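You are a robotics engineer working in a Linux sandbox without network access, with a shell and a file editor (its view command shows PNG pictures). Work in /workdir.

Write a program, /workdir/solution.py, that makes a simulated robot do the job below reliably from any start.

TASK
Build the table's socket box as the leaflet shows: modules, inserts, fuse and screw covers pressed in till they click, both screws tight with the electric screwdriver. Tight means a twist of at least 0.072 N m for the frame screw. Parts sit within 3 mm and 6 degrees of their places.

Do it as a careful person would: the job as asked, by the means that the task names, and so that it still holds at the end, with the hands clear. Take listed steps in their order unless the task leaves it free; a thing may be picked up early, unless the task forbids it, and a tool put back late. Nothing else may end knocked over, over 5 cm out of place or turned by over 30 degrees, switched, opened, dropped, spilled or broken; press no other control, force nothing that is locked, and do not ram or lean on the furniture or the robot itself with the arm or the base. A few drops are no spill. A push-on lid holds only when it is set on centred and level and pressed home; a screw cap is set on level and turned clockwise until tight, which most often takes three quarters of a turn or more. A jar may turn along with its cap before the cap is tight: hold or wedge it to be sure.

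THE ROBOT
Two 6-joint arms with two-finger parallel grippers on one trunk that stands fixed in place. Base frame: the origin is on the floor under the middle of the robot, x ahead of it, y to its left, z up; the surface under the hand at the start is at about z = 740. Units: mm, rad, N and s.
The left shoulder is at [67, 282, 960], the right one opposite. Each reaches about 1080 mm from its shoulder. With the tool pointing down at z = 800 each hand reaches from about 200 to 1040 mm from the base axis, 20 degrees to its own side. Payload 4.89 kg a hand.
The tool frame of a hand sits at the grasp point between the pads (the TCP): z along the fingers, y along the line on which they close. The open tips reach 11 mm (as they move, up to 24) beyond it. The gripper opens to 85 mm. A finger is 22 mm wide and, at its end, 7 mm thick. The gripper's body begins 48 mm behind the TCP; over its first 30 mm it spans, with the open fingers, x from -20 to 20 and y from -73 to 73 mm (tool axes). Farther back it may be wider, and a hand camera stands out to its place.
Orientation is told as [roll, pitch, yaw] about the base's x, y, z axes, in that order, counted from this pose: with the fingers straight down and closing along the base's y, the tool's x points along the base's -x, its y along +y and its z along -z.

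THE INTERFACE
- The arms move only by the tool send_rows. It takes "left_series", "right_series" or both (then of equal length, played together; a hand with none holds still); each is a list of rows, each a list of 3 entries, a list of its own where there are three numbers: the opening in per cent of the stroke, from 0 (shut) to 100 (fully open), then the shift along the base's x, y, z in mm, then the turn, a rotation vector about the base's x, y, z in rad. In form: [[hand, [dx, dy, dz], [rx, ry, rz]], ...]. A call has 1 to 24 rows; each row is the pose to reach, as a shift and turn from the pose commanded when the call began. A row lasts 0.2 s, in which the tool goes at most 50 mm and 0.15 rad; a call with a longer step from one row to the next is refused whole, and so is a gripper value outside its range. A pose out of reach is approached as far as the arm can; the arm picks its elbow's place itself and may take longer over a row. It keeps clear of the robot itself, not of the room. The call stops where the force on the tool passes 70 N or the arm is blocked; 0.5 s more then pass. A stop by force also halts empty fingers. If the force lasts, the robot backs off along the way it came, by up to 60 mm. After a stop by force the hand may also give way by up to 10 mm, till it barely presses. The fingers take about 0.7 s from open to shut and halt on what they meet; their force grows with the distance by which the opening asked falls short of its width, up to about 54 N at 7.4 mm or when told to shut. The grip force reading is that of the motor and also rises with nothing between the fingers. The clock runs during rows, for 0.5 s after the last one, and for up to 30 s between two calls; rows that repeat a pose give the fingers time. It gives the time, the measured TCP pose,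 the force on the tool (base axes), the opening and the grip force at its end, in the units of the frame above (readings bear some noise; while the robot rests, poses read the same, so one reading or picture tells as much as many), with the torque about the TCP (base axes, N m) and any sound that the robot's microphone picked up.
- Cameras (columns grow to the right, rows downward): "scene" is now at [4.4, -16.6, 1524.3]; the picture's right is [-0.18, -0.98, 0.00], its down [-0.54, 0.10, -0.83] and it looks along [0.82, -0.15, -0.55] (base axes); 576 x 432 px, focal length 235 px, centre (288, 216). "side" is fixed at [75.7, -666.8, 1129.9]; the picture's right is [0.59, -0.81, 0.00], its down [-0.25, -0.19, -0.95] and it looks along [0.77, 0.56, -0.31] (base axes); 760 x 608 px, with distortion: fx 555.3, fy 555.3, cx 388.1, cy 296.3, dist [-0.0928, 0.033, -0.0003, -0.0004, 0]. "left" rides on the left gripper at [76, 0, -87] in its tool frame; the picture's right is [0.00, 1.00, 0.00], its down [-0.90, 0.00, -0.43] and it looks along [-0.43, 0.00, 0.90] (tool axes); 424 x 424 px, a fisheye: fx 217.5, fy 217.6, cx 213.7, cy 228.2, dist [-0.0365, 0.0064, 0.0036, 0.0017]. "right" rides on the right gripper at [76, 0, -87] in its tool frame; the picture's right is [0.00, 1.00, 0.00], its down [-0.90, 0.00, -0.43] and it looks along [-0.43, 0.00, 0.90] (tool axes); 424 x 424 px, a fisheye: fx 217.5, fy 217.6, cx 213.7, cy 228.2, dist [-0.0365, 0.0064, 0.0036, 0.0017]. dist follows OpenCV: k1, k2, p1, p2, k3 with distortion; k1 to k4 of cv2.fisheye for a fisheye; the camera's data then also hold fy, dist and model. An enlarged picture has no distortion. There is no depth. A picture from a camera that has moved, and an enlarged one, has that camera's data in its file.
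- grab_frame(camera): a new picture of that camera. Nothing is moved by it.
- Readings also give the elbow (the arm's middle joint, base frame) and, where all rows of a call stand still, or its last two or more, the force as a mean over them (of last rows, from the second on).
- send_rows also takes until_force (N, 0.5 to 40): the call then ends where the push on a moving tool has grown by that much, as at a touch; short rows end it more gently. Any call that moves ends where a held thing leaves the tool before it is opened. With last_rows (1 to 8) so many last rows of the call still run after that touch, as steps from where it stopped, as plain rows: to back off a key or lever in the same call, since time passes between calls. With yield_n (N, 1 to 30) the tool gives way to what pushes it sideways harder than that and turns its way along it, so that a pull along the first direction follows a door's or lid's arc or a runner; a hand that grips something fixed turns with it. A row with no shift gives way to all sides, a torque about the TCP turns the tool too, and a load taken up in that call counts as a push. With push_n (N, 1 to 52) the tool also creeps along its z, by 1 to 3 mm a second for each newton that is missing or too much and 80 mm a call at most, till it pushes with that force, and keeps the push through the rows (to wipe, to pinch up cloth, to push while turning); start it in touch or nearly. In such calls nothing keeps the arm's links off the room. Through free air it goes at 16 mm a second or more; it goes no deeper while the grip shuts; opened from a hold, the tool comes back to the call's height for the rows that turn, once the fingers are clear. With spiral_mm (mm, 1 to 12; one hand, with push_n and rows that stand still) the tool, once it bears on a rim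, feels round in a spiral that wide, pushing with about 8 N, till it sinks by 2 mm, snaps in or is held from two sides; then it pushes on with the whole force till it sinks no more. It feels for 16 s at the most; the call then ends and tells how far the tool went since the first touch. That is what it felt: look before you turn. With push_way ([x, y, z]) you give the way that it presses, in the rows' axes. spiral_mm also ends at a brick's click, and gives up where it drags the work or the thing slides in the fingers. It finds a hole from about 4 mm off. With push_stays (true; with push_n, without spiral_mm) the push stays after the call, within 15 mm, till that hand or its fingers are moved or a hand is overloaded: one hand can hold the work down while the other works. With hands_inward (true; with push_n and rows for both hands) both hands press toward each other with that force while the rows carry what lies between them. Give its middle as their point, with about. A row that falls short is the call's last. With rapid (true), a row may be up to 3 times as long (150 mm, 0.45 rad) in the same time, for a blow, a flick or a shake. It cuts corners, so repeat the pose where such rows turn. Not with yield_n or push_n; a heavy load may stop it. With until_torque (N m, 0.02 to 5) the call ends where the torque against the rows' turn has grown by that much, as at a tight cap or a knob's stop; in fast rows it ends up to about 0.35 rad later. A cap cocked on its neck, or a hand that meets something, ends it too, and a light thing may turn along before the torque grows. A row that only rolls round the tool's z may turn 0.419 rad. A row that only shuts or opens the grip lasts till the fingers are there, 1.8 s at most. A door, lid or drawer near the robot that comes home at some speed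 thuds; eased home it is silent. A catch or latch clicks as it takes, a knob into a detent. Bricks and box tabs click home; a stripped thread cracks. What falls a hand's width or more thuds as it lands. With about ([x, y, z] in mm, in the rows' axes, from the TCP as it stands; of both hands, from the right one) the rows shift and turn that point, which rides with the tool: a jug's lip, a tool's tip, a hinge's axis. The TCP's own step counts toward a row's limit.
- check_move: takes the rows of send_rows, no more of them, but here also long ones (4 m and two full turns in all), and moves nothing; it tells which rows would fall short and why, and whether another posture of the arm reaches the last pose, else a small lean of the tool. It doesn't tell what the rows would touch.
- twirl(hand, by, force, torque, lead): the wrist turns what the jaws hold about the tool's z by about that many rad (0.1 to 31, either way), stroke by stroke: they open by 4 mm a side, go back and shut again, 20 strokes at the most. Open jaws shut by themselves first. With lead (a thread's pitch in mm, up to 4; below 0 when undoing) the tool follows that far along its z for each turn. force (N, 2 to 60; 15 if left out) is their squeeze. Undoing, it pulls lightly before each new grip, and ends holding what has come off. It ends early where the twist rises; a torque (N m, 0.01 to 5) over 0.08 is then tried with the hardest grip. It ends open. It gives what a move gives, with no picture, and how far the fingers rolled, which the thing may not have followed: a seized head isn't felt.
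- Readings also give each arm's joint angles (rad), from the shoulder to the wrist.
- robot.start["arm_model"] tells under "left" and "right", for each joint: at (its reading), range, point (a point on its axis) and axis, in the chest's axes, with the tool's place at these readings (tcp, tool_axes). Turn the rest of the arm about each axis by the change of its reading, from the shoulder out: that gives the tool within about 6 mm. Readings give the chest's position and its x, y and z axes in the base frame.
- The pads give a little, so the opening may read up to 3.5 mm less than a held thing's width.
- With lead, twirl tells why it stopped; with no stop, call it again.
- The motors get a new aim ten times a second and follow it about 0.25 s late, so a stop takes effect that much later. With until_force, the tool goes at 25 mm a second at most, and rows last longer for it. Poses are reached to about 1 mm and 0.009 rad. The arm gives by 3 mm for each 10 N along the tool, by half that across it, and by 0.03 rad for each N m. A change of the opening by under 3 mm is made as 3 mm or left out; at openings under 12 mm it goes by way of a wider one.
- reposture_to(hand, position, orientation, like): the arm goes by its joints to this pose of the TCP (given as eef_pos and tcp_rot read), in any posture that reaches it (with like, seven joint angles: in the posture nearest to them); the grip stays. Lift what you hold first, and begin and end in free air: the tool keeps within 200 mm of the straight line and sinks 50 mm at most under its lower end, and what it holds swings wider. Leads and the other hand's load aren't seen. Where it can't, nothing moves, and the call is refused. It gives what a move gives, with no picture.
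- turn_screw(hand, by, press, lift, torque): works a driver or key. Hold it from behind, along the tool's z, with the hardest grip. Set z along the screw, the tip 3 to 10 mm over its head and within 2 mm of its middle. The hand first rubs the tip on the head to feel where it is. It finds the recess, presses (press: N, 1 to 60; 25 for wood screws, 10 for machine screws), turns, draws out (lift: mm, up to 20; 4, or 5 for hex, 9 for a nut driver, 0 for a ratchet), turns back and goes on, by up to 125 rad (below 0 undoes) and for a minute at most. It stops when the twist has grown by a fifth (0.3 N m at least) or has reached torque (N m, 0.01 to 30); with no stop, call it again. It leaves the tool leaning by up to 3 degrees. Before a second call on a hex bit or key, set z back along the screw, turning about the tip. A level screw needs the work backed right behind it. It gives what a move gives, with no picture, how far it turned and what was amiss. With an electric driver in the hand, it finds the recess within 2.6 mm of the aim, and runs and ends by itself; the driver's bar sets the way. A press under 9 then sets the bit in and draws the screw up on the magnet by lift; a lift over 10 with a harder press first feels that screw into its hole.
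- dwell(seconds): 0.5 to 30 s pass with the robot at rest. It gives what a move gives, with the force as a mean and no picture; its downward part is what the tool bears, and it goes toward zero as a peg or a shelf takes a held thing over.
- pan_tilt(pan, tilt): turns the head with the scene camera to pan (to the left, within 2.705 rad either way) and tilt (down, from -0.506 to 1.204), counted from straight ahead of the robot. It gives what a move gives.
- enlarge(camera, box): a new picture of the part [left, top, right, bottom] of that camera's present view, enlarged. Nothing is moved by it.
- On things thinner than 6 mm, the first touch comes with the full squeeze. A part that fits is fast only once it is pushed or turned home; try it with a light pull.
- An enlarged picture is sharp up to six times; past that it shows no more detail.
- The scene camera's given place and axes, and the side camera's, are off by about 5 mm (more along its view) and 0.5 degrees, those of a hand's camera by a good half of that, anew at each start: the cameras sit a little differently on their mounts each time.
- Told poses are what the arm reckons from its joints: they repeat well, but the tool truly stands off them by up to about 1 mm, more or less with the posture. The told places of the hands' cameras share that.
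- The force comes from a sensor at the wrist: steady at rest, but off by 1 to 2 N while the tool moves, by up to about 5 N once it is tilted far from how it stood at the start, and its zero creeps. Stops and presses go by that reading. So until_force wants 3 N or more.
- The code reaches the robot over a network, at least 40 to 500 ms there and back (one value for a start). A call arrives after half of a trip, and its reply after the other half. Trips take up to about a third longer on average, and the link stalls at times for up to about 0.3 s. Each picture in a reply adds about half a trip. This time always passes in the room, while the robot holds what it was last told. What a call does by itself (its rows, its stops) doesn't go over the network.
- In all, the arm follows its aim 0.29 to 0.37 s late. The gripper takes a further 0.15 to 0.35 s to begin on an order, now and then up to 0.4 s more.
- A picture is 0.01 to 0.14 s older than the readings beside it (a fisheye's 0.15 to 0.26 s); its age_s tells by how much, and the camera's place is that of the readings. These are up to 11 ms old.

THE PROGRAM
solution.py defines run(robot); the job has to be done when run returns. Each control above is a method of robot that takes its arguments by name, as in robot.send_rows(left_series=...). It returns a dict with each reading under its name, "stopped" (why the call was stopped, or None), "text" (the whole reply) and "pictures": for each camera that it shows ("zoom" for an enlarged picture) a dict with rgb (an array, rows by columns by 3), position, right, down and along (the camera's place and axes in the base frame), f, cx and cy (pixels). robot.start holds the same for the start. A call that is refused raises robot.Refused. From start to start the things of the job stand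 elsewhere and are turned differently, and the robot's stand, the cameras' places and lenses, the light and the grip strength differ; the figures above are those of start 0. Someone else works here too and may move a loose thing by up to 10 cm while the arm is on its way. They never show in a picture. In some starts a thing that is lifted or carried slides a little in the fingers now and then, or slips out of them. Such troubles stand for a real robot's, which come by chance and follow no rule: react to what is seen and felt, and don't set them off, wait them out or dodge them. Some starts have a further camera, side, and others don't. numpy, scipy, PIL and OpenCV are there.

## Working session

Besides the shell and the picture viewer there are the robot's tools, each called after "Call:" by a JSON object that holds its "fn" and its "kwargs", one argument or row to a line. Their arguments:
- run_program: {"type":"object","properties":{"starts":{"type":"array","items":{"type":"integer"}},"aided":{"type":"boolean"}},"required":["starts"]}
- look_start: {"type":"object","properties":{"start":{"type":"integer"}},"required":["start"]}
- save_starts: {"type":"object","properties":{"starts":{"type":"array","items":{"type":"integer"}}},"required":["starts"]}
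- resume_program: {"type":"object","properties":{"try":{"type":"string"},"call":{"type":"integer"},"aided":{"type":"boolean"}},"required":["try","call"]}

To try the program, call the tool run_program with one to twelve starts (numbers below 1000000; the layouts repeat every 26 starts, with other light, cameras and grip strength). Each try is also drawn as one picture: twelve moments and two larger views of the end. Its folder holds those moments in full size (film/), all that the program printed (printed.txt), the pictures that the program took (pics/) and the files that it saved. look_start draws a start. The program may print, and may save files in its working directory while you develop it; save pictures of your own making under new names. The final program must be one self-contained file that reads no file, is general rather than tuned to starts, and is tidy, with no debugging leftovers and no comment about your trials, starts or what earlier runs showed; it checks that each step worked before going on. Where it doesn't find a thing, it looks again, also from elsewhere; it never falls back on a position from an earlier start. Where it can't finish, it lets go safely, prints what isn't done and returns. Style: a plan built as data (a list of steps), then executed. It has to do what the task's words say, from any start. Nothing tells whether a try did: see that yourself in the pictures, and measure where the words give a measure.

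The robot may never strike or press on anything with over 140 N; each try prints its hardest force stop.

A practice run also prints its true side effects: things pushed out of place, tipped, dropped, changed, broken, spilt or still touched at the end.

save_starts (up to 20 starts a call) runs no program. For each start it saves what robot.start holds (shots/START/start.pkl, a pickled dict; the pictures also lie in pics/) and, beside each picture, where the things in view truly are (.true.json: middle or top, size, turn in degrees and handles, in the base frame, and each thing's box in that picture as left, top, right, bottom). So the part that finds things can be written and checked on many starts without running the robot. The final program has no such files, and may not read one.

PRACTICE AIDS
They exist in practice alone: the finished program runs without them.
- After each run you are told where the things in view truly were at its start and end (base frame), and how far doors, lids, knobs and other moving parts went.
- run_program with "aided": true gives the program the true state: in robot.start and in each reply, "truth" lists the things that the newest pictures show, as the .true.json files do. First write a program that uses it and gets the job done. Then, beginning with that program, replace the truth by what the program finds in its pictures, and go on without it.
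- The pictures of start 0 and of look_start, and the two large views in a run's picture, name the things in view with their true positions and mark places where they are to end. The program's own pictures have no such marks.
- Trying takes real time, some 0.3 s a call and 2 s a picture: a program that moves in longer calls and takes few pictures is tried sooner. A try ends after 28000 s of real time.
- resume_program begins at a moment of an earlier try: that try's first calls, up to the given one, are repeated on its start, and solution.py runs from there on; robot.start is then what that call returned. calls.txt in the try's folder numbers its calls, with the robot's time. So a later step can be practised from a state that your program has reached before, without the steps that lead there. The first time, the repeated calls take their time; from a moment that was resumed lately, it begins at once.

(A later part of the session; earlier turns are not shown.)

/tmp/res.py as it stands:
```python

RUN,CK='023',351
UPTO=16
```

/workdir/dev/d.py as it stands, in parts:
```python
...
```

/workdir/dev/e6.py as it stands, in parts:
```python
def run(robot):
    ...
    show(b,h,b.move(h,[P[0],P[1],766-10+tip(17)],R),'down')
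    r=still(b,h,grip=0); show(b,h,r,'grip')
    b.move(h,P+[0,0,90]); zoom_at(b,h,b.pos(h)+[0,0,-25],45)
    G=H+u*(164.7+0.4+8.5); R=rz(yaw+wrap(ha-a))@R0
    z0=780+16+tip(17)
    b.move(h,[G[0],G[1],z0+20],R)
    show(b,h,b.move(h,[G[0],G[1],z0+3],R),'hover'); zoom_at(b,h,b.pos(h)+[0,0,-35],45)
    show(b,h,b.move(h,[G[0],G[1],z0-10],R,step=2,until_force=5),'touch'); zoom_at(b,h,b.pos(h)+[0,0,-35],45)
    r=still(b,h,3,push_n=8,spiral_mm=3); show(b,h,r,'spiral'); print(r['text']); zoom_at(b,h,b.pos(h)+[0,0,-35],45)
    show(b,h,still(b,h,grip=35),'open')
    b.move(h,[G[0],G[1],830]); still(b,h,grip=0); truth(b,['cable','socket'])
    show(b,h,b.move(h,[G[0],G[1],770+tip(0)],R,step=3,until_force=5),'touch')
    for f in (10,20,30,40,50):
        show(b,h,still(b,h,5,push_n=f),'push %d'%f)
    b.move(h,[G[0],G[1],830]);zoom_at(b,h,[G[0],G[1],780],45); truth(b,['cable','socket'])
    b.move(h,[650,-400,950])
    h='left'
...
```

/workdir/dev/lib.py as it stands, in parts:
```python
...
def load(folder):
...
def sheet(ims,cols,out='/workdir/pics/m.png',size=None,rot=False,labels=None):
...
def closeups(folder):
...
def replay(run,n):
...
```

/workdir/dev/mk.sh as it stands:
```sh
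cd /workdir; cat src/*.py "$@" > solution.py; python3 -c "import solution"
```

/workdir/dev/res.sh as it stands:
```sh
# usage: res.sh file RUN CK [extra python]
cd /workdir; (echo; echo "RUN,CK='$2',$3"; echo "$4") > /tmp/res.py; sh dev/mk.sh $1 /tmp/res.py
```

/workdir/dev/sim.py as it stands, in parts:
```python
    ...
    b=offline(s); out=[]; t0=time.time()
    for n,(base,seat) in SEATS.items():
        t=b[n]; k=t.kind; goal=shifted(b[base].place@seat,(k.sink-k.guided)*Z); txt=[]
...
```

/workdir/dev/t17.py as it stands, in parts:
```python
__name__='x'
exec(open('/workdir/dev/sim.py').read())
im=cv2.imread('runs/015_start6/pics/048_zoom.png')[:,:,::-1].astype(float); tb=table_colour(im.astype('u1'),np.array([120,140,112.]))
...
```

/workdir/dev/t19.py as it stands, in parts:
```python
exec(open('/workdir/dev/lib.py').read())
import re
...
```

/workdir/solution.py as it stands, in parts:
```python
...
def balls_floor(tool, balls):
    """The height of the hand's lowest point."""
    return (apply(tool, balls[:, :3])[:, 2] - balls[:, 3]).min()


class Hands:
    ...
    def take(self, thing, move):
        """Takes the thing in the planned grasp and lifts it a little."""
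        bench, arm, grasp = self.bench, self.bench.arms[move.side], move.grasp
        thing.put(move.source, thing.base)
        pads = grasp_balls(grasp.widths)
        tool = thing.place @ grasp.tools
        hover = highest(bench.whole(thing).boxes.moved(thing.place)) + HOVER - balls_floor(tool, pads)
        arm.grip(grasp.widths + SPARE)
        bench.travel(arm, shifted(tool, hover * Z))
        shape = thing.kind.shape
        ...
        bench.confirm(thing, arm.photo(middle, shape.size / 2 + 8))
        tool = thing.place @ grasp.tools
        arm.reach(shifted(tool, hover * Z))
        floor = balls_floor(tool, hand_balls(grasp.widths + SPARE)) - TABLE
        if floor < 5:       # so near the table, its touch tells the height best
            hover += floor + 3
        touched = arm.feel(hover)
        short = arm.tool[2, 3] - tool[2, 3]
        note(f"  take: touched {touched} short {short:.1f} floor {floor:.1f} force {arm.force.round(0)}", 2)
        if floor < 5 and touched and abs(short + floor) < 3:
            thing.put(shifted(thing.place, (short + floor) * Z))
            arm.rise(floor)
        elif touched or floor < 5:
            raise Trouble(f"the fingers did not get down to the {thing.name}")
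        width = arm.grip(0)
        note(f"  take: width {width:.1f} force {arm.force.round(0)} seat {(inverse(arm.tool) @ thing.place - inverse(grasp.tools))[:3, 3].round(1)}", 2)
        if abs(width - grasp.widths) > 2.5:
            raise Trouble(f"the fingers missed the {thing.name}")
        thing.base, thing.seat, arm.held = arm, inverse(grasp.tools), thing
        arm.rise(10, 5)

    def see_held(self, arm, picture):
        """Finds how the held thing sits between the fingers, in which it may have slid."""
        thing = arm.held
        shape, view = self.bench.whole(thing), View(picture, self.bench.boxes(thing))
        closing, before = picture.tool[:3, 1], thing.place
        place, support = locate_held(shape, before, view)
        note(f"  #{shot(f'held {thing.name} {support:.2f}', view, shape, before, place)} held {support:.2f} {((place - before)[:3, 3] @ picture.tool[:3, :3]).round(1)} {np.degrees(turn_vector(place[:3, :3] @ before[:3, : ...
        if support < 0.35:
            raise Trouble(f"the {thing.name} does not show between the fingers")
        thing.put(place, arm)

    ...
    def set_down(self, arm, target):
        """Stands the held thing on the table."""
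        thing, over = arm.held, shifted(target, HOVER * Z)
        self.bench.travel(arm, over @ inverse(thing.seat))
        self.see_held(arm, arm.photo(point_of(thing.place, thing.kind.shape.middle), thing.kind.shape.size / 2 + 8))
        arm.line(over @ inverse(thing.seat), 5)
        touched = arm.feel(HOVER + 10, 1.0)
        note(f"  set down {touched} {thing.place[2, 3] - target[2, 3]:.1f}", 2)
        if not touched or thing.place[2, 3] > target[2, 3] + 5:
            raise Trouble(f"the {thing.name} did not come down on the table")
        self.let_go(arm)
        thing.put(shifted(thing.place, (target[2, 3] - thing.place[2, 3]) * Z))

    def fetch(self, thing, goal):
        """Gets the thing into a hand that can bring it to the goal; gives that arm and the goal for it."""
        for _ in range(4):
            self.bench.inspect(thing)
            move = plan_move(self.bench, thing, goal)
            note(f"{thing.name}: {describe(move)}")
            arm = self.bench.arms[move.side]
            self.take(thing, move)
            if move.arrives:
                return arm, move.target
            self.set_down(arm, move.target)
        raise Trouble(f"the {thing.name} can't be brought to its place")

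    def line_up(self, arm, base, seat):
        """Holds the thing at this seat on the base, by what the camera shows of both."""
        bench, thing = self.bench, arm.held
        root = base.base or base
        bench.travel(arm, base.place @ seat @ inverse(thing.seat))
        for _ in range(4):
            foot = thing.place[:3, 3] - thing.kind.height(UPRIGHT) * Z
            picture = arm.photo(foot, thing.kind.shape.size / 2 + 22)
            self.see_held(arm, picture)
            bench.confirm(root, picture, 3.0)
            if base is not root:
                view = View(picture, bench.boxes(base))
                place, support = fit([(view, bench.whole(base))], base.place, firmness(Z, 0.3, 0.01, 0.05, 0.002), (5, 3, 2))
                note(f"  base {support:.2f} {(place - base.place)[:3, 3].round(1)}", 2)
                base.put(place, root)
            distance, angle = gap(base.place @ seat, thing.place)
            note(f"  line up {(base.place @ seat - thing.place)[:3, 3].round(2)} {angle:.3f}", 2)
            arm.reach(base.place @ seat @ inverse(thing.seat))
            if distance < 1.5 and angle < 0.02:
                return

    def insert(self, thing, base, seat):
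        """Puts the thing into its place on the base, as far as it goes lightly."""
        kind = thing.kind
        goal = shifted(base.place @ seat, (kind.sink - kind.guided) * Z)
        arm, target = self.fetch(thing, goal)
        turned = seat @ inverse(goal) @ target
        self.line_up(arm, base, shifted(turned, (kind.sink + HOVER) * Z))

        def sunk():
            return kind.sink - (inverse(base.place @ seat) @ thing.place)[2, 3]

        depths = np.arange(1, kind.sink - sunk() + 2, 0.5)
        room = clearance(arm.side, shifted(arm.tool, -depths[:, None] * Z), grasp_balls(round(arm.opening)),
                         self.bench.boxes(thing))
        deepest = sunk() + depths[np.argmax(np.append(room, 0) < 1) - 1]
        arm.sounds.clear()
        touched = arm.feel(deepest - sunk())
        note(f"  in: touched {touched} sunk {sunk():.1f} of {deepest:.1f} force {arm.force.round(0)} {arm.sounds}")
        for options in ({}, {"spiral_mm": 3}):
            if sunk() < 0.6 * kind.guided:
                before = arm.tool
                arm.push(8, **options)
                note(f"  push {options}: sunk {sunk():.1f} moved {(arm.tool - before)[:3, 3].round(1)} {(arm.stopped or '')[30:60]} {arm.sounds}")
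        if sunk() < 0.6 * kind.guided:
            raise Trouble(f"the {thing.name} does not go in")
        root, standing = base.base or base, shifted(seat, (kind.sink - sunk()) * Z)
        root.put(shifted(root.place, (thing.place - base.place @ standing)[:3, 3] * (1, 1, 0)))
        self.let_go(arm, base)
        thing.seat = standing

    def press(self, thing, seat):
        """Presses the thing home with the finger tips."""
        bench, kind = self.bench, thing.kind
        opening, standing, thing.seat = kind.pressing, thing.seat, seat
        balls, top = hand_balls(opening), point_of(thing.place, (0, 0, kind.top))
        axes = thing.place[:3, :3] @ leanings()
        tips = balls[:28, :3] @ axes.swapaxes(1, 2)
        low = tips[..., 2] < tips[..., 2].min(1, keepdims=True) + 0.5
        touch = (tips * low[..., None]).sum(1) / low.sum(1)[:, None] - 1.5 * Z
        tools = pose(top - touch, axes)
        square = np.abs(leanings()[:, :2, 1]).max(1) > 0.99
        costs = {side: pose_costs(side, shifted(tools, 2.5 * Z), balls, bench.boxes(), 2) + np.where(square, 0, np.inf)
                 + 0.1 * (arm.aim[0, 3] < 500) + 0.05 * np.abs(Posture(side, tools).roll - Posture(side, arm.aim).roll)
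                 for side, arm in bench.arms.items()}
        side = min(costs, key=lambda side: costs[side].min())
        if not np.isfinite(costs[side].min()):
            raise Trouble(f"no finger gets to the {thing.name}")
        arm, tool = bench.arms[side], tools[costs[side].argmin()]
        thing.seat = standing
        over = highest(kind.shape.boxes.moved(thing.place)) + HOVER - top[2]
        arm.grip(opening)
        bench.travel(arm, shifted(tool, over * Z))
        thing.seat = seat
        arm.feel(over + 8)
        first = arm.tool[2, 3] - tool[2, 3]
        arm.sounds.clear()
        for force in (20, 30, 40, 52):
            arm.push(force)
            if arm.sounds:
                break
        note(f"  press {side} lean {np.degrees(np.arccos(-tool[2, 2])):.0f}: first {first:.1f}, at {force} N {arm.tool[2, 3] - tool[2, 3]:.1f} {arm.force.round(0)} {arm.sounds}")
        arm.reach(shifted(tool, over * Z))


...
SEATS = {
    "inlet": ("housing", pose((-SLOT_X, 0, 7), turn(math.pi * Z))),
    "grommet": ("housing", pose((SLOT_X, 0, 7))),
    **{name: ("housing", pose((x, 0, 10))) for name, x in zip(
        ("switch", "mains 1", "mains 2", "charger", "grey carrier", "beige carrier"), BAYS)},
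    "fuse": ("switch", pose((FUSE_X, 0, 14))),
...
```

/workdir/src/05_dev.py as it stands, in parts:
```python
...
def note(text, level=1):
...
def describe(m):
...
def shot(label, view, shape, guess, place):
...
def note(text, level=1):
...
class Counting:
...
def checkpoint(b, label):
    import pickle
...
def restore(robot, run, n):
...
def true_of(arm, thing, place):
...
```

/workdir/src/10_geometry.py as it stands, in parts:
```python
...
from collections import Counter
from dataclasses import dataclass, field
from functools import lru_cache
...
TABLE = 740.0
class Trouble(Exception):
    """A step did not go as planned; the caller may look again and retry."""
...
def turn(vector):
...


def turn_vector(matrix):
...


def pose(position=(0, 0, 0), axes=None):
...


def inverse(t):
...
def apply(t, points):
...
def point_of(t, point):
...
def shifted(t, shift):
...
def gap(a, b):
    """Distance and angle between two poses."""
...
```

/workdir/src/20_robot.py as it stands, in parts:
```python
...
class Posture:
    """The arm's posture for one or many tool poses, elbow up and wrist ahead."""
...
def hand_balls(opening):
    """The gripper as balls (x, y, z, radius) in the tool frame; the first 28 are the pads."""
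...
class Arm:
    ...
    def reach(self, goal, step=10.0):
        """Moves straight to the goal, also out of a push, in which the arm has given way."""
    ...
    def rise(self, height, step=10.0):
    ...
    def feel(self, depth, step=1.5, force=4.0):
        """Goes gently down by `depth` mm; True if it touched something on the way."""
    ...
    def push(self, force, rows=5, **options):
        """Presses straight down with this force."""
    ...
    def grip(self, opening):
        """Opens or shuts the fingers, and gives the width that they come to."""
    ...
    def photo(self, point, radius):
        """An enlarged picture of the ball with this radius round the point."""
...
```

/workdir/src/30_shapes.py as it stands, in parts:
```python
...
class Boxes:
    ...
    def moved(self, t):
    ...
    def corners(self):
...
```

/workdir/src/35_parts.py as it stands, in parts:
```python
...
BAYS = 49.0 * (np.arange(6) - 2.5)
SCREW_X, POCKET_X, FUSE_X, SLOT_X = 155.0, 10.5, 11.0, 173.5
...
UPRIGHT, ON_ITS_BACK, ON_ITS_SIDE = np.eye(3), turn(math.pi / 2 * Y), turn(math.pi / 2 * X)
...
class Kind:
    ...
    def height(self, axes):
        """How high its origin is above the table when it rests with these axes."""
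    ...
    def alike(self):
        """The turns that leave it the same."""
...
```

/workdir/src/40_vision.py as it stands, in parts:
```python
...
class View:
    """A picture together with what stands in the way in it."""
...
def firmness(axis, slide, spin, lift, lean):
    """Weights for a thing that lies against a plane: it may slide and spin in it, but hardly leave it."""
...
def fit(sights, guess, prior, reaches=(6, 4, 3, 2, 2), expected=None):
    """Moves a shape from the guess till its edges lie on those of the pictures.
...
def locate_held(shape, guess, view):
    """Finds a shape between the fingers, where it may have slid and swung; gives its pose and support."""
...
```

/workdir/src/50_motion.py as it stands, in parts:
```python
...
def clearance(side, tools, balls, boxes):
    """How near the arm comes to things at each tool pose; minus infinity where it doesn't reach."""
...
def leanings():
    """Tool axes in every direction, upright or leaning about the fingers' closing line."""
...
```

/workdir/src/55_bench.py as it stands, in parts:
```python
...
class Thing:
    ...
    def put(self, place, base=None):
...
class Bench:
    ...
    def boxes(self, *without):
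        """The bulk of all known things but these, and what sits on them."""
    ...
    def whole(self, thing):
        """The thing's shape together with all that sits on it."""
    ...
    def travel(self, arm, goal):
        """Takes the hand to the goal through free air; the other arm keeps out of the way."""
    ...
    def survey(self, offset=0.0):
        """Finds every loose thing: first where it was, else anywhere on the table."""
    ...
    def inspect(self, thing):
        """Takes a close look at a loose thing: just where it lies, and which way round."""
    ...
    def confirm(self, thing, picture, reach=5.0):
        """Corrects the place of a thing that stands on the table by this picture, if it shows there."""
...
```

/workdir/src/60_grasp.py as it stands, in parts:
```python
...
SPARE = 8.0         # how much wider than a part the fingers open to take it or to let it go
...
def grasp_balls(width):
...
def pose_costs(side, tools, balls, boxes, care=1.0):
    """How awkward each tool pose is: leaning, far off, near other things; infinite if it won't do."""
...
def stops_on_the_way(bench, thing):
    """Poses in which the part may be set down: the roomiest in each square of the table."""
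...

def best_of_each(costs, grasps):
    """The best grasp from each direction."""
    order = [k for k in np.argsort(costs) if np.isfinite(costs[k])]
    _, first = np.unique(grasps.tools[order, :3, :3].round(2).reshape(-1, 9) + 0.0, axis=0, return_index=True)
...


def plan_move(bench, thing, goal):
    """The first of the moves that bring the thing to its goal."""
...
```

Call:
{"fn": "resume_program", "kwargs": {
  "try": "runs/023_start6",
  "call": 351,
  "aided": true
}}

```text
start 6: the program ran to its end; ended at 723 s after 13 calls; force stops 1, the hardest at 70 N; side effects: none; picture: runs/024_start6/film.png
truly, at the start (base frame, mm): socket box housing middle [796.0, 59.0, 760.0], turned -94.0 degrees; power inlet middle [922.0, -59.0, 753.0], turned 177.0 degrees; cable grommet middle [709.0, -197.0, 753.0], turned -30.0 degrees; trim frame middle [710.0, 50.0, 745.0], turned -90.0 degrees; switch module middle [854.0, 348.0, 763.0], turned -163.0 degrees; mains module middle [669.0, 453.0, 762.0], turned 22.0 degrees; mains module middle [919.0, 504.0, 762.0], turned -17.0 degrees; charger module middle [888.0, 236.0, 762.0], turned 167.0 degrees; grey jack carrier middle [756.0, 309.0, 762.0], turned 27.0 degrees; beige jack carrier middle [751.0, 417.0, 762.0], turned -163.0 degrees; blue network insert middle [657.0, -360.0, 747.0], turned 164.0 degrees; yellow network insert middle [653.0, 29.0, 747.0], turned 171.0 degrees; purple video insert middle [746.0, -362.0, 747.0], turned 128.0 degrees; green audio insert middle [909.0, -5.0, 747.0], turned -148.0 degrees; fuse carrier middle [729.0, -267.0, 746.0], turned 6.0 degrees; frame screw middle [655.0, -110.0, 744.0], turned -58.0 degrees
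truly, at the end (base frame, mm): socket box housing middle [796.0, 59.0, 760.0], turned -94.0 degrees; power inlet middle [806.0, 232.0, 767.0], turned 87.0 degrees; cable grommet middle [785.0, -114.0, 767.0], turned -94.0 degrees; trim frame middle [710.0, 50.0, 745.0], turned -90.0 degrees; switch module middle [803.0, 181.0, 771.0], turned -93.0 degrees; mains module middle [800.0, 133.0, 770.0], turned -94.0 degrees; mains module middle [797.0, 84.0, 770.0], turned -94.0 degrees; charger module middle [794.0, 35.0, 770.0], turned 86.0 degrees; grey jack carrier middle [791.0, -14.0, 770.0], turned -94.0 degrees; beige jack carrier middle [788.0, -63.0, 770.0], turned 87.0 degrees; blue network insert middle [792.0, -4.0, 782.0], turned -94.0 degrees; yellow network insert middle [791.0, -25.0, 782.0], turned 86.0 degrees; purple video insert middle [765.0, -151.0, 747.0], turned -37.0 degrees; green audio insert middle [909.0, -5.0, 747.0], turned -148.0 degrees; fuse carrier middle [803.0, 170.0, 784.0], turned -168.0 degrees; frame screw middle [655.0, -110.0, 744.0], turned -58.0 degrees
purple insert: r w17 60>-30 c2.5
TROUBLE the right arm did not get through (stopped in row 14 (right hand): the held thing left the tool; the commanded pose is now the measured one)
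```

```bash
cd /workdir && cat > src/70_skills.py <<'E'


# ----------------------------------------------------------------------------
# Skills: taking parts, setting them down, putting them in and pressing them home
# ----------------------------------------------------------------------------

HOVER = 6.0     # how high a part waits over its place while the camera lines it up


def highest(boxes):
    return boxes.corners()[..., 2].max()


def balls_floor(tool, balls):
    """The height of the hand's lowest point."""
    return (apply(tool, balls[:, :3])[:, 2] - balls[:, 3]).min()


def take(bench, thing, move):
    """Takes the thing in the planned grasp and lifts it a little."""
    arm, grasp, shape = bench.arms[move.side], move.grasp, thing.kind.shape
    thing.put(move.source, thing.base)
    tool = thing.place @ grasp.tools
    hover = highest(bench.whole(thing).boxes.moved(thing.place)) + HOVER - balls_floor(tool, grasp_balls(grasp.widths))
    arm.grip(grasp.widths + SPARE)
    bench.travel(arm, shifted(tool, hover * Z))
    middle = point_of(thing.place, shape.middle) if shape.size < 100 else point_of(tool, (0, 0, 20))
    bench.confirm(thing, arm.photo(middle, shape.size / 2 + 8))
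    tool = thing.place @ grasp.tools
    arm.reach(shifted(tool, hover * Z))
    floor = balls_floor(tool, hand_balls(grasp.widths + SPARE)) - TABLE
    touched = arm.feel(hover + (floor + 3) * (floor < 5))
    short = arm.tool[2, 3] - tool[2, 3]
    note(f"  take: touched {touched} short {short:.1f} floor {floor:.1f} force {arm.force.round(0)}", 2)
    if floor < 5 and touched and abs(short + floor) < 3:        # so near the table, its touch tells the height best
        thing.put(shifted(thing.place, (short + floor) * Z))
        arm.rise(floor)
    elif touched or floor < 5:
        raise Trouble(f"the fingers did not get down to the {thing.name}")
    width = arm.grip(0)
    note(f"  take: width {width:.1f} force {arm.force.round(0)} seat {(inverse(arm.tool) @ thing.place - inverse(grasp.tools))[:3, 3].round(1)}", 2)
    if abs(width - grasp.widths) > 2.5:
        arm.grip(grasp.widths + SPARE)
        raise Trouble(f"the fingers missed the {thing.name}")
    thing.base, thing.seat, arm.held = arm, inverse(grasp.tools), thing
    arm.rise(10, 5)


def see_held(bench, arm, picture):
    """Finds how the held thing sits between the fingers, in which it may have slid."""
    thing = arm.held
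    shape, view, before = bench.whole(thing), View(picture, bench.boxes(thing)), thing.place
    place, support = locate_held(shape, before, view)
    note(f"  #{shot(f'held {thing.name} {support:.2f}', view, shape, before, place)} held {support:.2f} {((place - before)[:3, 3] @ picture.tool[:3, :3]).round(1)} {np.degrees(turn_vector(place[:3, :3] @ before[:3, :3].T) @ picture.tool[:3, 1]):.1f} {true_of(arm, thing, place)}", 1 + (support > 0.6 and gap(place, before)[0] < 1.5))
    if support < 0.35:
        raise Trouble(f"the {thing.name} does not show between the fingers")
    thing.put(place, arm)


def let_go(bench, arm, base=None):
    thing, balls = arm.held, grasp_balls(round(arm.opening))
    thing.put(thing.place, base)
    arm.held = None
    arm.grip(arm.opening + SPARE)
    arm.rise(highest(bench.whole(thing).boxes.moved(thing.place)) + HOVER - balls_floor(arm.tool, balls))


def set_down(bench, arm, target):
    """Stands the held thing on the table."""
    thing, over, shape = arm.held, shifted(target, 10 * Z), arm.held.kind.shape
    bench.travel(arm, over @ inverse(thing.seat))
    with suppress(Trouble):
        see_held(bench, arm, arm.photo(point_of(thing.place, shape.middle), shape.size / 2 + 10))
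    arm.reach(over @ inverse(thing.seat), 5)
    touched = arm.feel(20, 1.2)
    note(f"  set down {touched} {thing.place[2, 3] - target[2, 3]:.1f}", 2)
    if not touched:
        raise Trouble(f"the {thing.name} did not come down on the table")
    let_go(bench, arm)
    thing.put(shifted(thing.place, (target[2, 3] - thing.place[2, 3]) * Z))


def empty_hand(bench, arm):
    """Lifts the hand out of a trouble, and sets down what it still holds."""
    thing = arm.held
    if thing and arm.grip(0) < min(hold.width for hold in thing.kind.holds) - 2.5:
        arm.held = None
        thing.put(None)
    with suppress(Trouble):
        arm.rise(30 if arm.tool[2, 3] < TABLE + 150 else 0)
    if arm.held:
        set_down(bench, arm, nearest_stop(bench, arm))


def fetch(bench, thing, goal):
    """Gets the thing into a hand that can bring it to the goal; gives that arm and the goal for it."""
    for _ in range(5):
        bench.inspect(thing)
        move = plan_move(bench, thing, goal)
        note(f"{thing.name}: {describe(move)}")
        arm = bench.arms[move.side]
        take(bench, thing, move)
        if move.arrives:
            return arm, move.target
        set_down(bench, arm, move.target)
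    raise Trouble(f"the {thing.name} can't be brought to its place")


def line_up(bench, arm, base, seat):
    """Holds the thing at this seat on the base, by what the camera shows of both."""
    thing, root = arm.held, base.base or base
    bench.travel(arm, base.place @ seat @ inverse(thing.seat))
    for _ in range(4):
        foot = thing.place[:3, 3] - thing.kind.height(UPRIGHT) * Z
        picture = arm.photo(foot, thing.kind.shape.size / 2 + 22)
        see_held(bench, arm, picture)
        bench.confirm(root, picture, 3.0)
        if base is not root:
            sights = [(View(picture, bench.boxes(base)), bench.whole(base))]
            place, support = fit(sights, base.place, firmness(Z, 0.3, 0.01, 0.05, 0.002), (5, 3, 2))
            note(f"  base {support:.2f} {(place - base.place)[:3, 3].round(1)}", 2)
            base.put(place, root)
        distance, angle = gap(base.place @ seat, thing.place)
        note(f"  line up {(base.place @ seat - thing.place)[:3, 3].round(2)} {angle:.3f}", 2)
        arm.reach(base.place @ seat @ inverse(thing.seat))
        if distance < 1.5 and angle < 0.02:
            return


def put_in(bench, thing, base, seat):
    """Puts the thing into its place on the base, as far as it goes lightly."""
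    kind = thing.kind
    goal = shifted(base.place @ seat, (kind.sink - kind.guided) * Z)
    arm, target = fetch(bench, thing, goal)
    line_up(bench, arm, base, shifted(seat @ inverse(goal) @ target, (kind.sink + HOVER) * Z))

    def sunk():
        return kind.sink - (inverse(base.place @ seat) @ thing.place)[2, 3]

    depths = np.arange(1, kind.sink - sunk() + 2, 0.5)
    room = clearance(arm.side, shifted(arm.tool, -depths[:, None] * Z), grasp_balls(round(arm.opening)), bench.boxes(thing))
    deepest = sunk() + depths[np.argmax(np.append(room, 0) < 1) - 1]
    arm.sounds.clear()
    touched = arm.feel(deepest - sunk())
    note(f"  in: touched {touched} sunk {sunk():.1f} of {deepest:.1f} force {arm.force.round(0)} {arm.sounds}")
    for options in ({}, {"spiral_mm": 3}):
        if sunk() < 0.6 * kind.guided:
            before = arm.tool
            arm.push(8, **options)
            note(f"  push {options}: sunk {sunk():.1f} moved {(arm.tool - before)[:3, 3].round(1)} {(arm.stopped or '')[30:60]} {arm.sounds}")
    if sunk() < 0.6 * kind.guided:
        raise Trouble(f"the {thing.name} does not go in")
    root, standing = base.base or base, shifted(seat, (kind.sink - sunk()) * Z)
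    root.put(shifted(root.place, (thing.place - base.place @ standing)[:3, 3] * (1, 1, 0)))
    let_go(bench, arm, base)
    thing.seat = standing


def press(bench, thing, seat):
    """Presses the thing home with the finger tips."""
    kind = thing.kind
    opening, standing, thing.seat = kind.pressing, thing.seat, seat
    balls, top = hand_balls(opening), point_of(thing.place, (0, 0, kind.top))
    axes = thing.place[:3, :3] @ leanings()
    tips = balls[:28, :3] @ axes.swapaxes(1, 2)
    low = tips[..., 2] < tips[..., 2].min(1, keepdims=True) + 0.5
    touch = (tips * low[..., None]).sum(1) / low.sum(1)[:, None] - 1.5 * Z
    tools = pose(top - touch, axes)
    square = np.abs(leanings()[:, :2, 1]).max(1) > 0.99
    costs = {side: pose_costs(side, shifted(tools, 2.5 * Z), balls, bench.boxes(), 2) + np.where(square, 0, np.inf)
             + 0.1 * (arm.aim[0, 3] < 500) + 0.05 * np.abs(Posture(side, tools).roll - Posture(side, arm.aim).roll)
             for side, arm in bench.arms.items()}
    side = min(costs, key=lambda side: costs[side].min())
    thing.seat = standing
    if not np.isfinite(costs[side].min()):
        raise Trouble(f"no finger gets to the {thing.name}")
    arm, tool = bench.arms[side], tools[costs[side].argmin()]
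    over = highest(kind.shape.boxes.moved(thing.place)) + HOVER - top[2]
    arm.grip(opening)
    bench.travel(arm, shifted(tool, over * Z))
    thing.seat = seat
    arm.feel(over + 8)
    first = arm.tool[2, 3] - tool[2, 3]
    arm.sounds.clear()
    for force in (20, 30, 40, 52):
        arm.push(force)
        if arm.sounds:
            break
    note(f"  press {side} lean {np.degrees(np.arccos(-tool[2, 2])):.0f}: first {first:.1f}, at {force} N {arm.tool[2, 3] - tool[2, 3]:.1f} {arm.force.round(0)} {arm.sounds}")
    arm.reach(shifted(tool, over * Z))


def fit_in(bench, thing, base, seat):
    if thing.base is not base:
        put_in(bench, thing, base, seat)
    if thing.kind.top:
        press(bench, thing, seat)
    thing.seat = seat
E
python3 - <<'E'
p='/workdir/src/60_grasp.py'; s=open(p).read()
s=s.replace('''def best_of_each(''','''def nearest_stop(bench, arm):
    """Where the arm can set down what it holds, with little effort."""
    thing = arm.held
    stops = (stops_on_the_way(bench, thing)[:, None] @ thing.kind.alike()).reshape(-1, 4, 4)
    tools = stops @ inverse(thing.seat)
    costs = (pose_costs(arm.side, shifted(tools, 3 * Z), grasp_balls(round(arm.opening)), bench.boxes(thing))
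             + np.linalg.norm(tools[:, :3, 3] - arm.tool[:3, 3], axis=1) / 1000)
    if not np.isfinite(costs.min(initial=np.inf)):
        raise Trouble(f"there is no place to set the {thing.name} down")
    return stops[costs.argmin()]


def best_of_each(''')
open(p,'w').write(s)
p='/workdir/src/10_geometry.py'; s=open(p).read()
s=s.replace("from dataclasses","from contextlib import suppress\nfrom dataclasses")
open(p,'w').write(s)
E
cat > src/80_plan.py <<'E'


# ----------------------------------------------------------------------------
# The plan
# ----------------------------------------------------------------------------

@dataclass
class Step:
    """One step of the job: a skill, the thing that it works on, and where on which other thing that belongs."""
    skill: callable
    thing: str
    base: str = None
    seat: np.ndarray = None

    def __str__(self):
        return f"{self.skill.__name__.replace('_', ' ')} the {self.thing}"

    def perform(self, bench):
        self.skill(bench, bench[self.thing], *([bench[self.base], self.seat] if self.base else []))


PLAN = [
    Step(Bench.inspect, "housing"),
    Step(fit_in, "inlet", "housing", pose((-SLOT_X, 0, 7), turn(math.pi * Z))),
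    Step(fit_in, "grommet", "housing", pose((SLOT_X, 0, 7))),
    Step(fit_in, "switch", "housing", pose((BAYS[0], 0, 10))),
    Step(fit_in, "mains 1", "housing", pose((BAYS[1], 0, 10))),
    Step(fit_in, "mains 2", "housing", pose((BAYS[2], 0, 10))),
    Step(fit_in, "charger", "housing", pose((BAYS[3], 0, 10))),
    Step(fit_in, "grey carrier", "housing", pose((BAYS[4], 0, 10))),
    Step(fit_in, "beige carrier", "housing", pose((BAYS[5], 0, 10))),
    Step(fit_in, "fuse", "switch", pose((FUSE_X, 0, 14))),
    Step(fit_in, "blue insert", "grey carrier", pose((-POCKET_X, 0, 12))),
    Step(fit_in, "yellow insert", "grey carrier", pose((POCKET_X, 0, 12))),
    Step(fit_in, "purple insert", "beige carrier", pose((-POCKET_X, 0, 12))),
    Step(fit_in, "green insert", "beige carrier", pose((POCKET_X, 0, 12))),
    Step(fit_in, "frame", "housing", pose((0, 0, 25.5))),
    Step(fit_in, "screw 1", "frame", pose((-SCREW_X, 0, -0.3))),
    Step(fit_in, "screw 2", "frame", pose((SCREW_X, 0, -0.3))),
    Step(fit_in, "cover 1", "frame", pose((-SCREW_X, 0, 10.5))),
    Step(fit_in, "cover 2", "frame", pose((SCREW_X, 0, 10.5))),
]
OFFSETS = (0, 0, 60, -60, 30, -30)     # from how far aside the table is looked over, at each attempt


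def carry_out(bench, step):
    """Does the step; after a trouble, with emptied hands and a new look at the table, it tries again."""
    for attempt, offset in enumerate(OFFSETS):
        try:
            if attempt or bench.top is None:
                for arm in bench.arms.values():
                    empty_hand(bench, arm)
                bench.survey(offset)
            step.perform(bench)
            return True
        except Trouble as trouble:
            print(f"{step}: {trouble}")
    return False
E
cat > dev/r2.py <<'E'
VERBOSE=1
def run(robot):
    b=restore(robot,RUN,CK) if RUN else Bench(Counting(robot))
    for st in PLAN[:FROM]:
        if st.base and b[st.thing].base is b[st.base]: b[st.thing].seat=st.seat
    for k,st in list(enumerate(PLAN))[FROM:UPTO]:
        if b.top is not None: checkpoint(b,f'{k} {st}')
        if not carry_out(b,st): break
    checkpoint(b,'end')
E
python3 - <<'E'
p='/workdir/dev/sim.py'; s=open(p).read()
s=s.replace("    for n,(base,seat) in SEATS.items():","    for n,base,seat in [(st.thing,st.base,st.seat) for st in PLAN if st.base]:")
open(p,'w').write(s)
E
sh dev/res.sh dev/r2.py 023 351 "FROM,UPTO=12,17; OFFSETS=(0,0)"
```

```text
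(no output)
```

Call:
{"fn": "resume_program", "kwargs": {
  "try": "runs/023_start6",
  "call": 351,
  "aided": true
}}

```text
start 6: the program ran to its end; ended at 1088 s after 204 calls; force stops 0; side effects: none; picture: runs/025_start6/film.png
truly, at the start (base frame, mm): socket box housing middle [796.0, 59.0, 760.0], turned -94.0 degrees; power inlet middle [922.0, -59.0, 753.0], turned 177.0 degrees; cable grommet middle [709.0, -197.0, 753.0], turned -30.0 degrees; trim frame middle [710.0, 50.0, 745.0], turned -90.0 degrees; switch module middle [854.0, 348.0, 763.0], turned -163.0 degrees; mains module middle [669.0, 453.0, 762.0], turned 22.0 degrees; mains module middle [919.0, 504.0, 762.0], turned -17.0 degrees; charger module middle [888.0, 236.0, 762.0], turned 167.0 degrees; grey jack carrier middle [756.0, 309.0, 762.0], turned 27.0 degrees; beige jack carrier middle [751.0, 417.0, 762.0], turned -163.0 degrees; blue network insert middle [657.0, -360.0, 747.0], turned 164.0 degrees; yellow network insert middle [653.0, 29.0, 747.0], turned 171.0 degrees; purple video insert middle [746.0, -362.0, 747.0], turned 128.0 degrees; green audio insert middle [909.0, -5.0, 747.0], turned -148.0 degrees; fuse carrier middle [729.0, -267.0, 746.0], turned 6.0 degrees; frame screw middle [655.0, -110.0, 744.0], turned -58.0 degrees
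truly, at the end (base frame, mm): socket box housing middle [796.0, 59.0, 760.0], turned -93.0 degrees; power inlet middle [806.0, 232.0, 767.0], turned 87.0 degrees; cable grommet middle [785.0, -114.0, 767.0], turned -94.0 degrees; trim frame middle [796.0, 59.0, 785.0], turned -94.0 degrees; switch module middle [803.0, 181.0, 771.0], turned -93.0 degrees; mains module middle [800.0, 133.0, 770.0], turned -94.0 degrees; mains module middle [797.0, 84.0, 770.0], turned -94.0 degrees; charger module middle [794.0, 35.0, 770.0], turned 86.0 degrees; grey jack carrier middle [791.0, -14.0, 770.0], turned -94.0 degrees; beige jack carrier middle [788.0, -63.0, 770.0], turned 87.0 degrees; blue network insert middle [792.0, -4.0, 782.0], turned -94.0 degrees; yellow network insert middle [791.0, -25.0, 782.0], turned 86.0 degrees; purple video insert middle [789.0, -53.0, 782.0], turned -93.0 degrees; green audio insert middle [788.0, -74.0, 782.0], turned -93.0 degrees; fuse carrier middle [803.0, 170.0, 784.0], turned -168.0 degrees; frame screw middle [805.0, 214.0, 789.0], turned 122.0 degrees
purple insert: r w17 60>-30 c2.5
  in: touched False sunk 11.0 of 11.2 force [-1. -0. -0.] []
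  press right lean 0: first -0.4, at 52 N -1.1 [-14.  -4.  52.] []
green insert: r w17 15>15 c4.5 via [638. -56.] z0
green insert: r w17 60>-30 c2.5
  in: touched True sunk 7.9 of 8.9 force [-1. -1. -0.] []
  press right lean 0: first -0.1, at 52 N -0.7 [-12.  -2.  51.] []
frame: r w5 0>0 c2.5 via [702. 104.] z1
frame: r w56 0>0 c0.7
  in: touched True sunk 2.4 of 13.0 force [-0.  0. -3.] []
  push {}: sunk 12.8 moved [  0.3   0.  -10.4]  []
  #18 inspect screw 1 0.52 [-0.9 -0.5 -0.2]
screw 1: l w9 51>-30 c2.4
  #19 confirm screw 1 0.59 [0.8 0.5 0.8]
  #20 held 0.56 [0.2 0.3 0.1] 0.0 true-est [ 0.7 -0.4  0.7] tilt 2/0
  in: touched False sunk 6.2 of 5.9 force [ 2.  0. -2.] []
screw 2: r w9 -6>-6 c3.9 via [ 878. -120.] z0
  #23 confirm screw 2 0.49 [-0.9 -1.3 -0.6]
fit in the screw 2: the screw 2 is not where it was
screw 2: r w9 9>9 c4.0 via [734.  -8.] z0
  #25 confirm screw 2 0.54 [-0.6 -0.6 -1.9]
  #26 held 0.57 [-0.2  0.2 -0.2] 0.0 
  #27 inspect screw 2 0.50 [-0.4 -1.1 -0.1]
screw 2: l w9 -6>-6 c4.4 via [734.  -8.] z0
  #30 held 0.50 [-0.2  0.2 -0.2] -0.0 
  #31 inspect screw 2 0.49 [ 0.1 -0.  -0.1]
  #32 inspect screw 2 0.55 [ 0.6 -0.8 -3.6]
fit in the screw 2: there is no way to take the screw 2 to its place
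```

```bash
cd /workdir; grep -n "snap\|^ck\|  in:\|press" runs/025_start6/trace.txt | cut -c1-170; python3 dev/d.py - 15:32 266
```

```text
1:ck 351 12 fit in the purple insert
25:  in: touched False sunk 11.0 of 11.2 force [-1. -0. -0.] []
35:  press right lean 0: first -0.4, at 52 N -1.1 [-14.  -4.  52.] []
39:ck 380 13 fit in the green insert
80:  in: touched True sunk 7.9 of 8.9 force [-1. -1. -0.] []
90:  press right lean 0: first -0.1, at 52 N -0.7 [-12.  -2.  51.] []
94:ck 422 14 fit in the frame
134:  in: touched True sunk 2.4 of 13.0 force [-0.  0. -3.] []
140:ck 456 15 fit in the screw 1
164:  in: touched False sunk 6.2 of 5.9 force [ 2.  0. -2.] []
167:ck 475 16 fit in the screw 2
245:ck 555 end
```

View /workdir/pics/m.png

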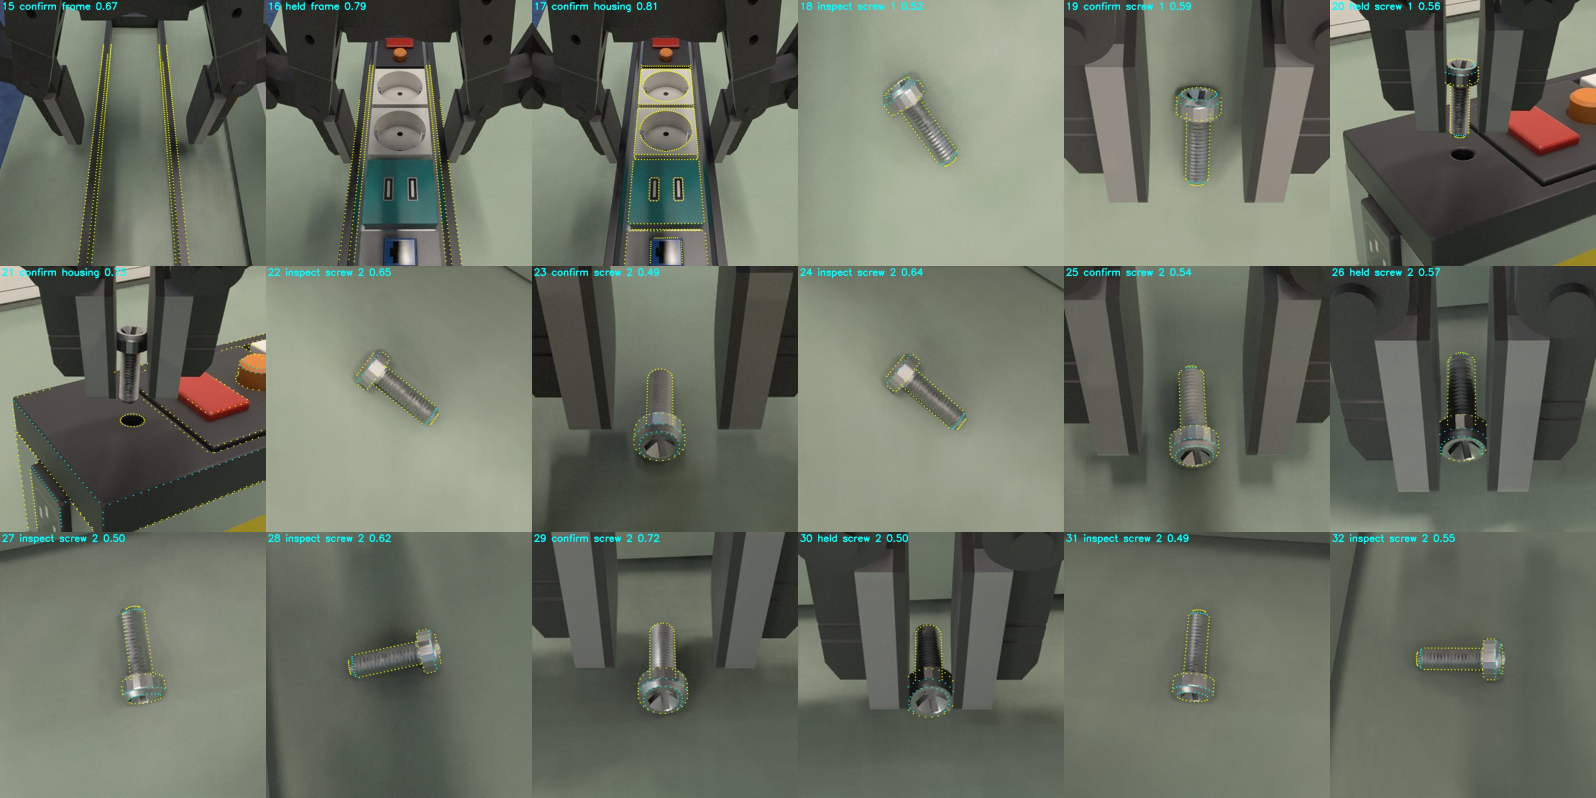

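```bash
cd /workdir && ls runs/025_start6/film runs/025_start6/pics | head -40 | tr '\n' ' '; python3 dev/d.py 025 2,3,9,10,11,12 266; cp pics/m.png pics/m2.png; python3 -c "
import cv2
im=cv2.imread('/workdir/runs/025_start6/film.png'); print(im.shape); cv2.imwrite('/workdir/pics/m3.png',im[int(im.shape[0]*0.5):])"
```

```text
runs/025_start6/film: 00_691s.png 01_728s.png 02_767s.png 03_767s.png 04_812s.png 05_856s.png 06_905s.png 07_956s.png 08_1009s.png 09_1009s.png 10_1063s.png 11_1088s.png  runs/025_start6/pics: 405_zoom.json 405_zoom.png 410_zoom.json 410_zoom.png 418_zoom.json 418_zoom.png 435_zoom.json 435_zoom.png 440_zoom.json 440_zoom.png 446_zoom.json 446_zoom.png 452_zoom.json 452_zoom.png 456_zoom.json 456_zoom.png 463_zoom.json 463_zoom.png 479_zoom.json 479_zoom.png 482_zoom.json 482_zoom.png 490_zoom.json 490_zoom.png 496_zoom.json (1000, 1280, 3)
```

View /workdir/pics/m2.png

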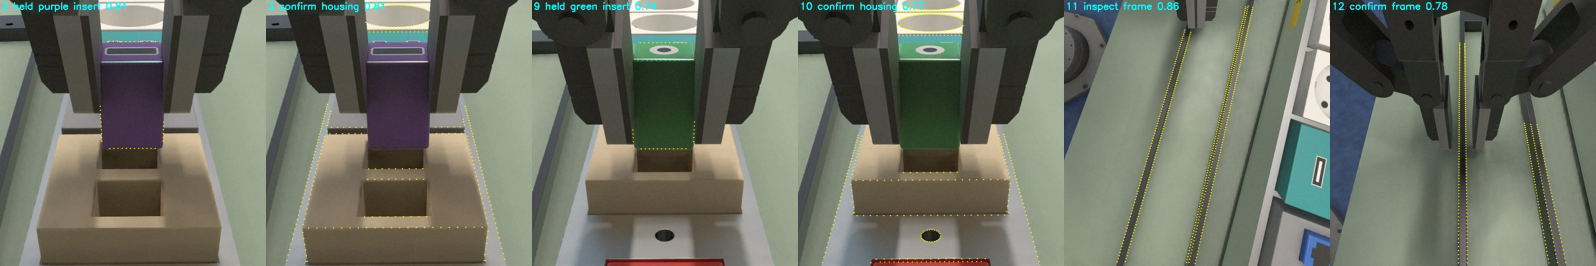

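View /workdir/pics/m3.png

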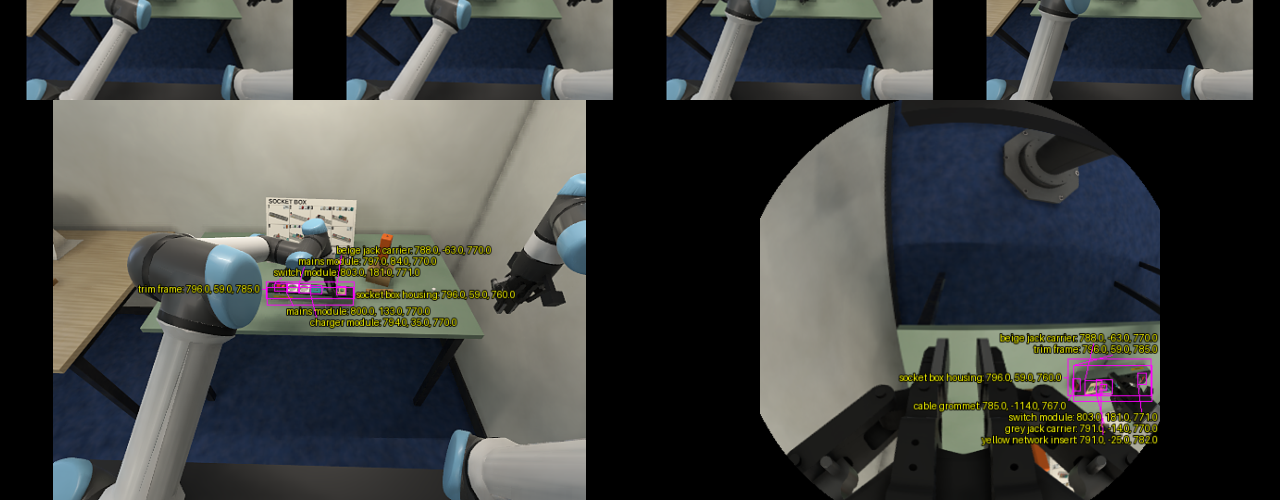

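```bash
cd /workdir && cat > dev/t20.py <<'E'
exec(open('/workdir/dev/lib.py').read())
ims=[];labs=[]
for run,ids in (('023',[0,1,4,5,6]),):
    for n in ids:
        v,s,g,pl,lab=replay(run,n); ims.append(v.picture.rgb); labs.append(lab)
for s in (1,14,6):
    P,C=closeups(f'/workdir/runs/014_start{s}')
    for n,side,p in C:
        if 'carrier' in n: ims.append(p.rgb); labs.append(f'{s} {n}')
print(len(ims))
ims=[(255*(i/255.)**0.7).astype('u1') for i in ims]
sheet(ims[:15],5,size=320,rot=True,labels=labs)
E
python3 dev/t20.py; ls pics; python3 - <<'E'
import json,glob
for f in glob.glob('/workdir/shots/6/pics/*scene.true.json'):
    d=json.load(open(f)); print([k for k in d])
    for t in d['things']:
        if 'carrier' in t['name'] or 'purple' in t['name']: print(t)
E
```

```text
47
m.png
m1.png
m2.png
m3.png
['time_s', 'things']
{'name': 'grey jack carrier', 'centre': [756.0, 309.0, 762.0], 'size': [45.0, 45.0, 44.0], 'yaw': 27.0, 'tilt': 0, 'foot_top_z': [740.0, 784.0], 'box': [204, 207, 220, 224]}
{'name': 'beige jack carrier', 'centre': [751.0, 417.0, 762.0], 'size': [45.0, 45.0, 44.0], 'yaw': -163.0, 'tilt': 0, 'foot_top_z': [740.0, 784.0], 'box': [176, 207, 191, 224]}
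{'name': 'purple video insert', 'centre': [746.0, -362.0, 747.0], 'size': [15.0, 17.0, 26.0], 'yaw': 128.0, 'tilt': 90, 'foot_top_z': [740.0, 755.0], 'box': [384, 219, 393, 227]}
{'name': 'fuse carrier', 'centre': [729.0, -267.0, 746.0], 'size': [12.0, 12.0, 28.0], 'yaw': 6.0, 'tilt': 90, 'foot_top_z': [740.0, 752.0]}
```

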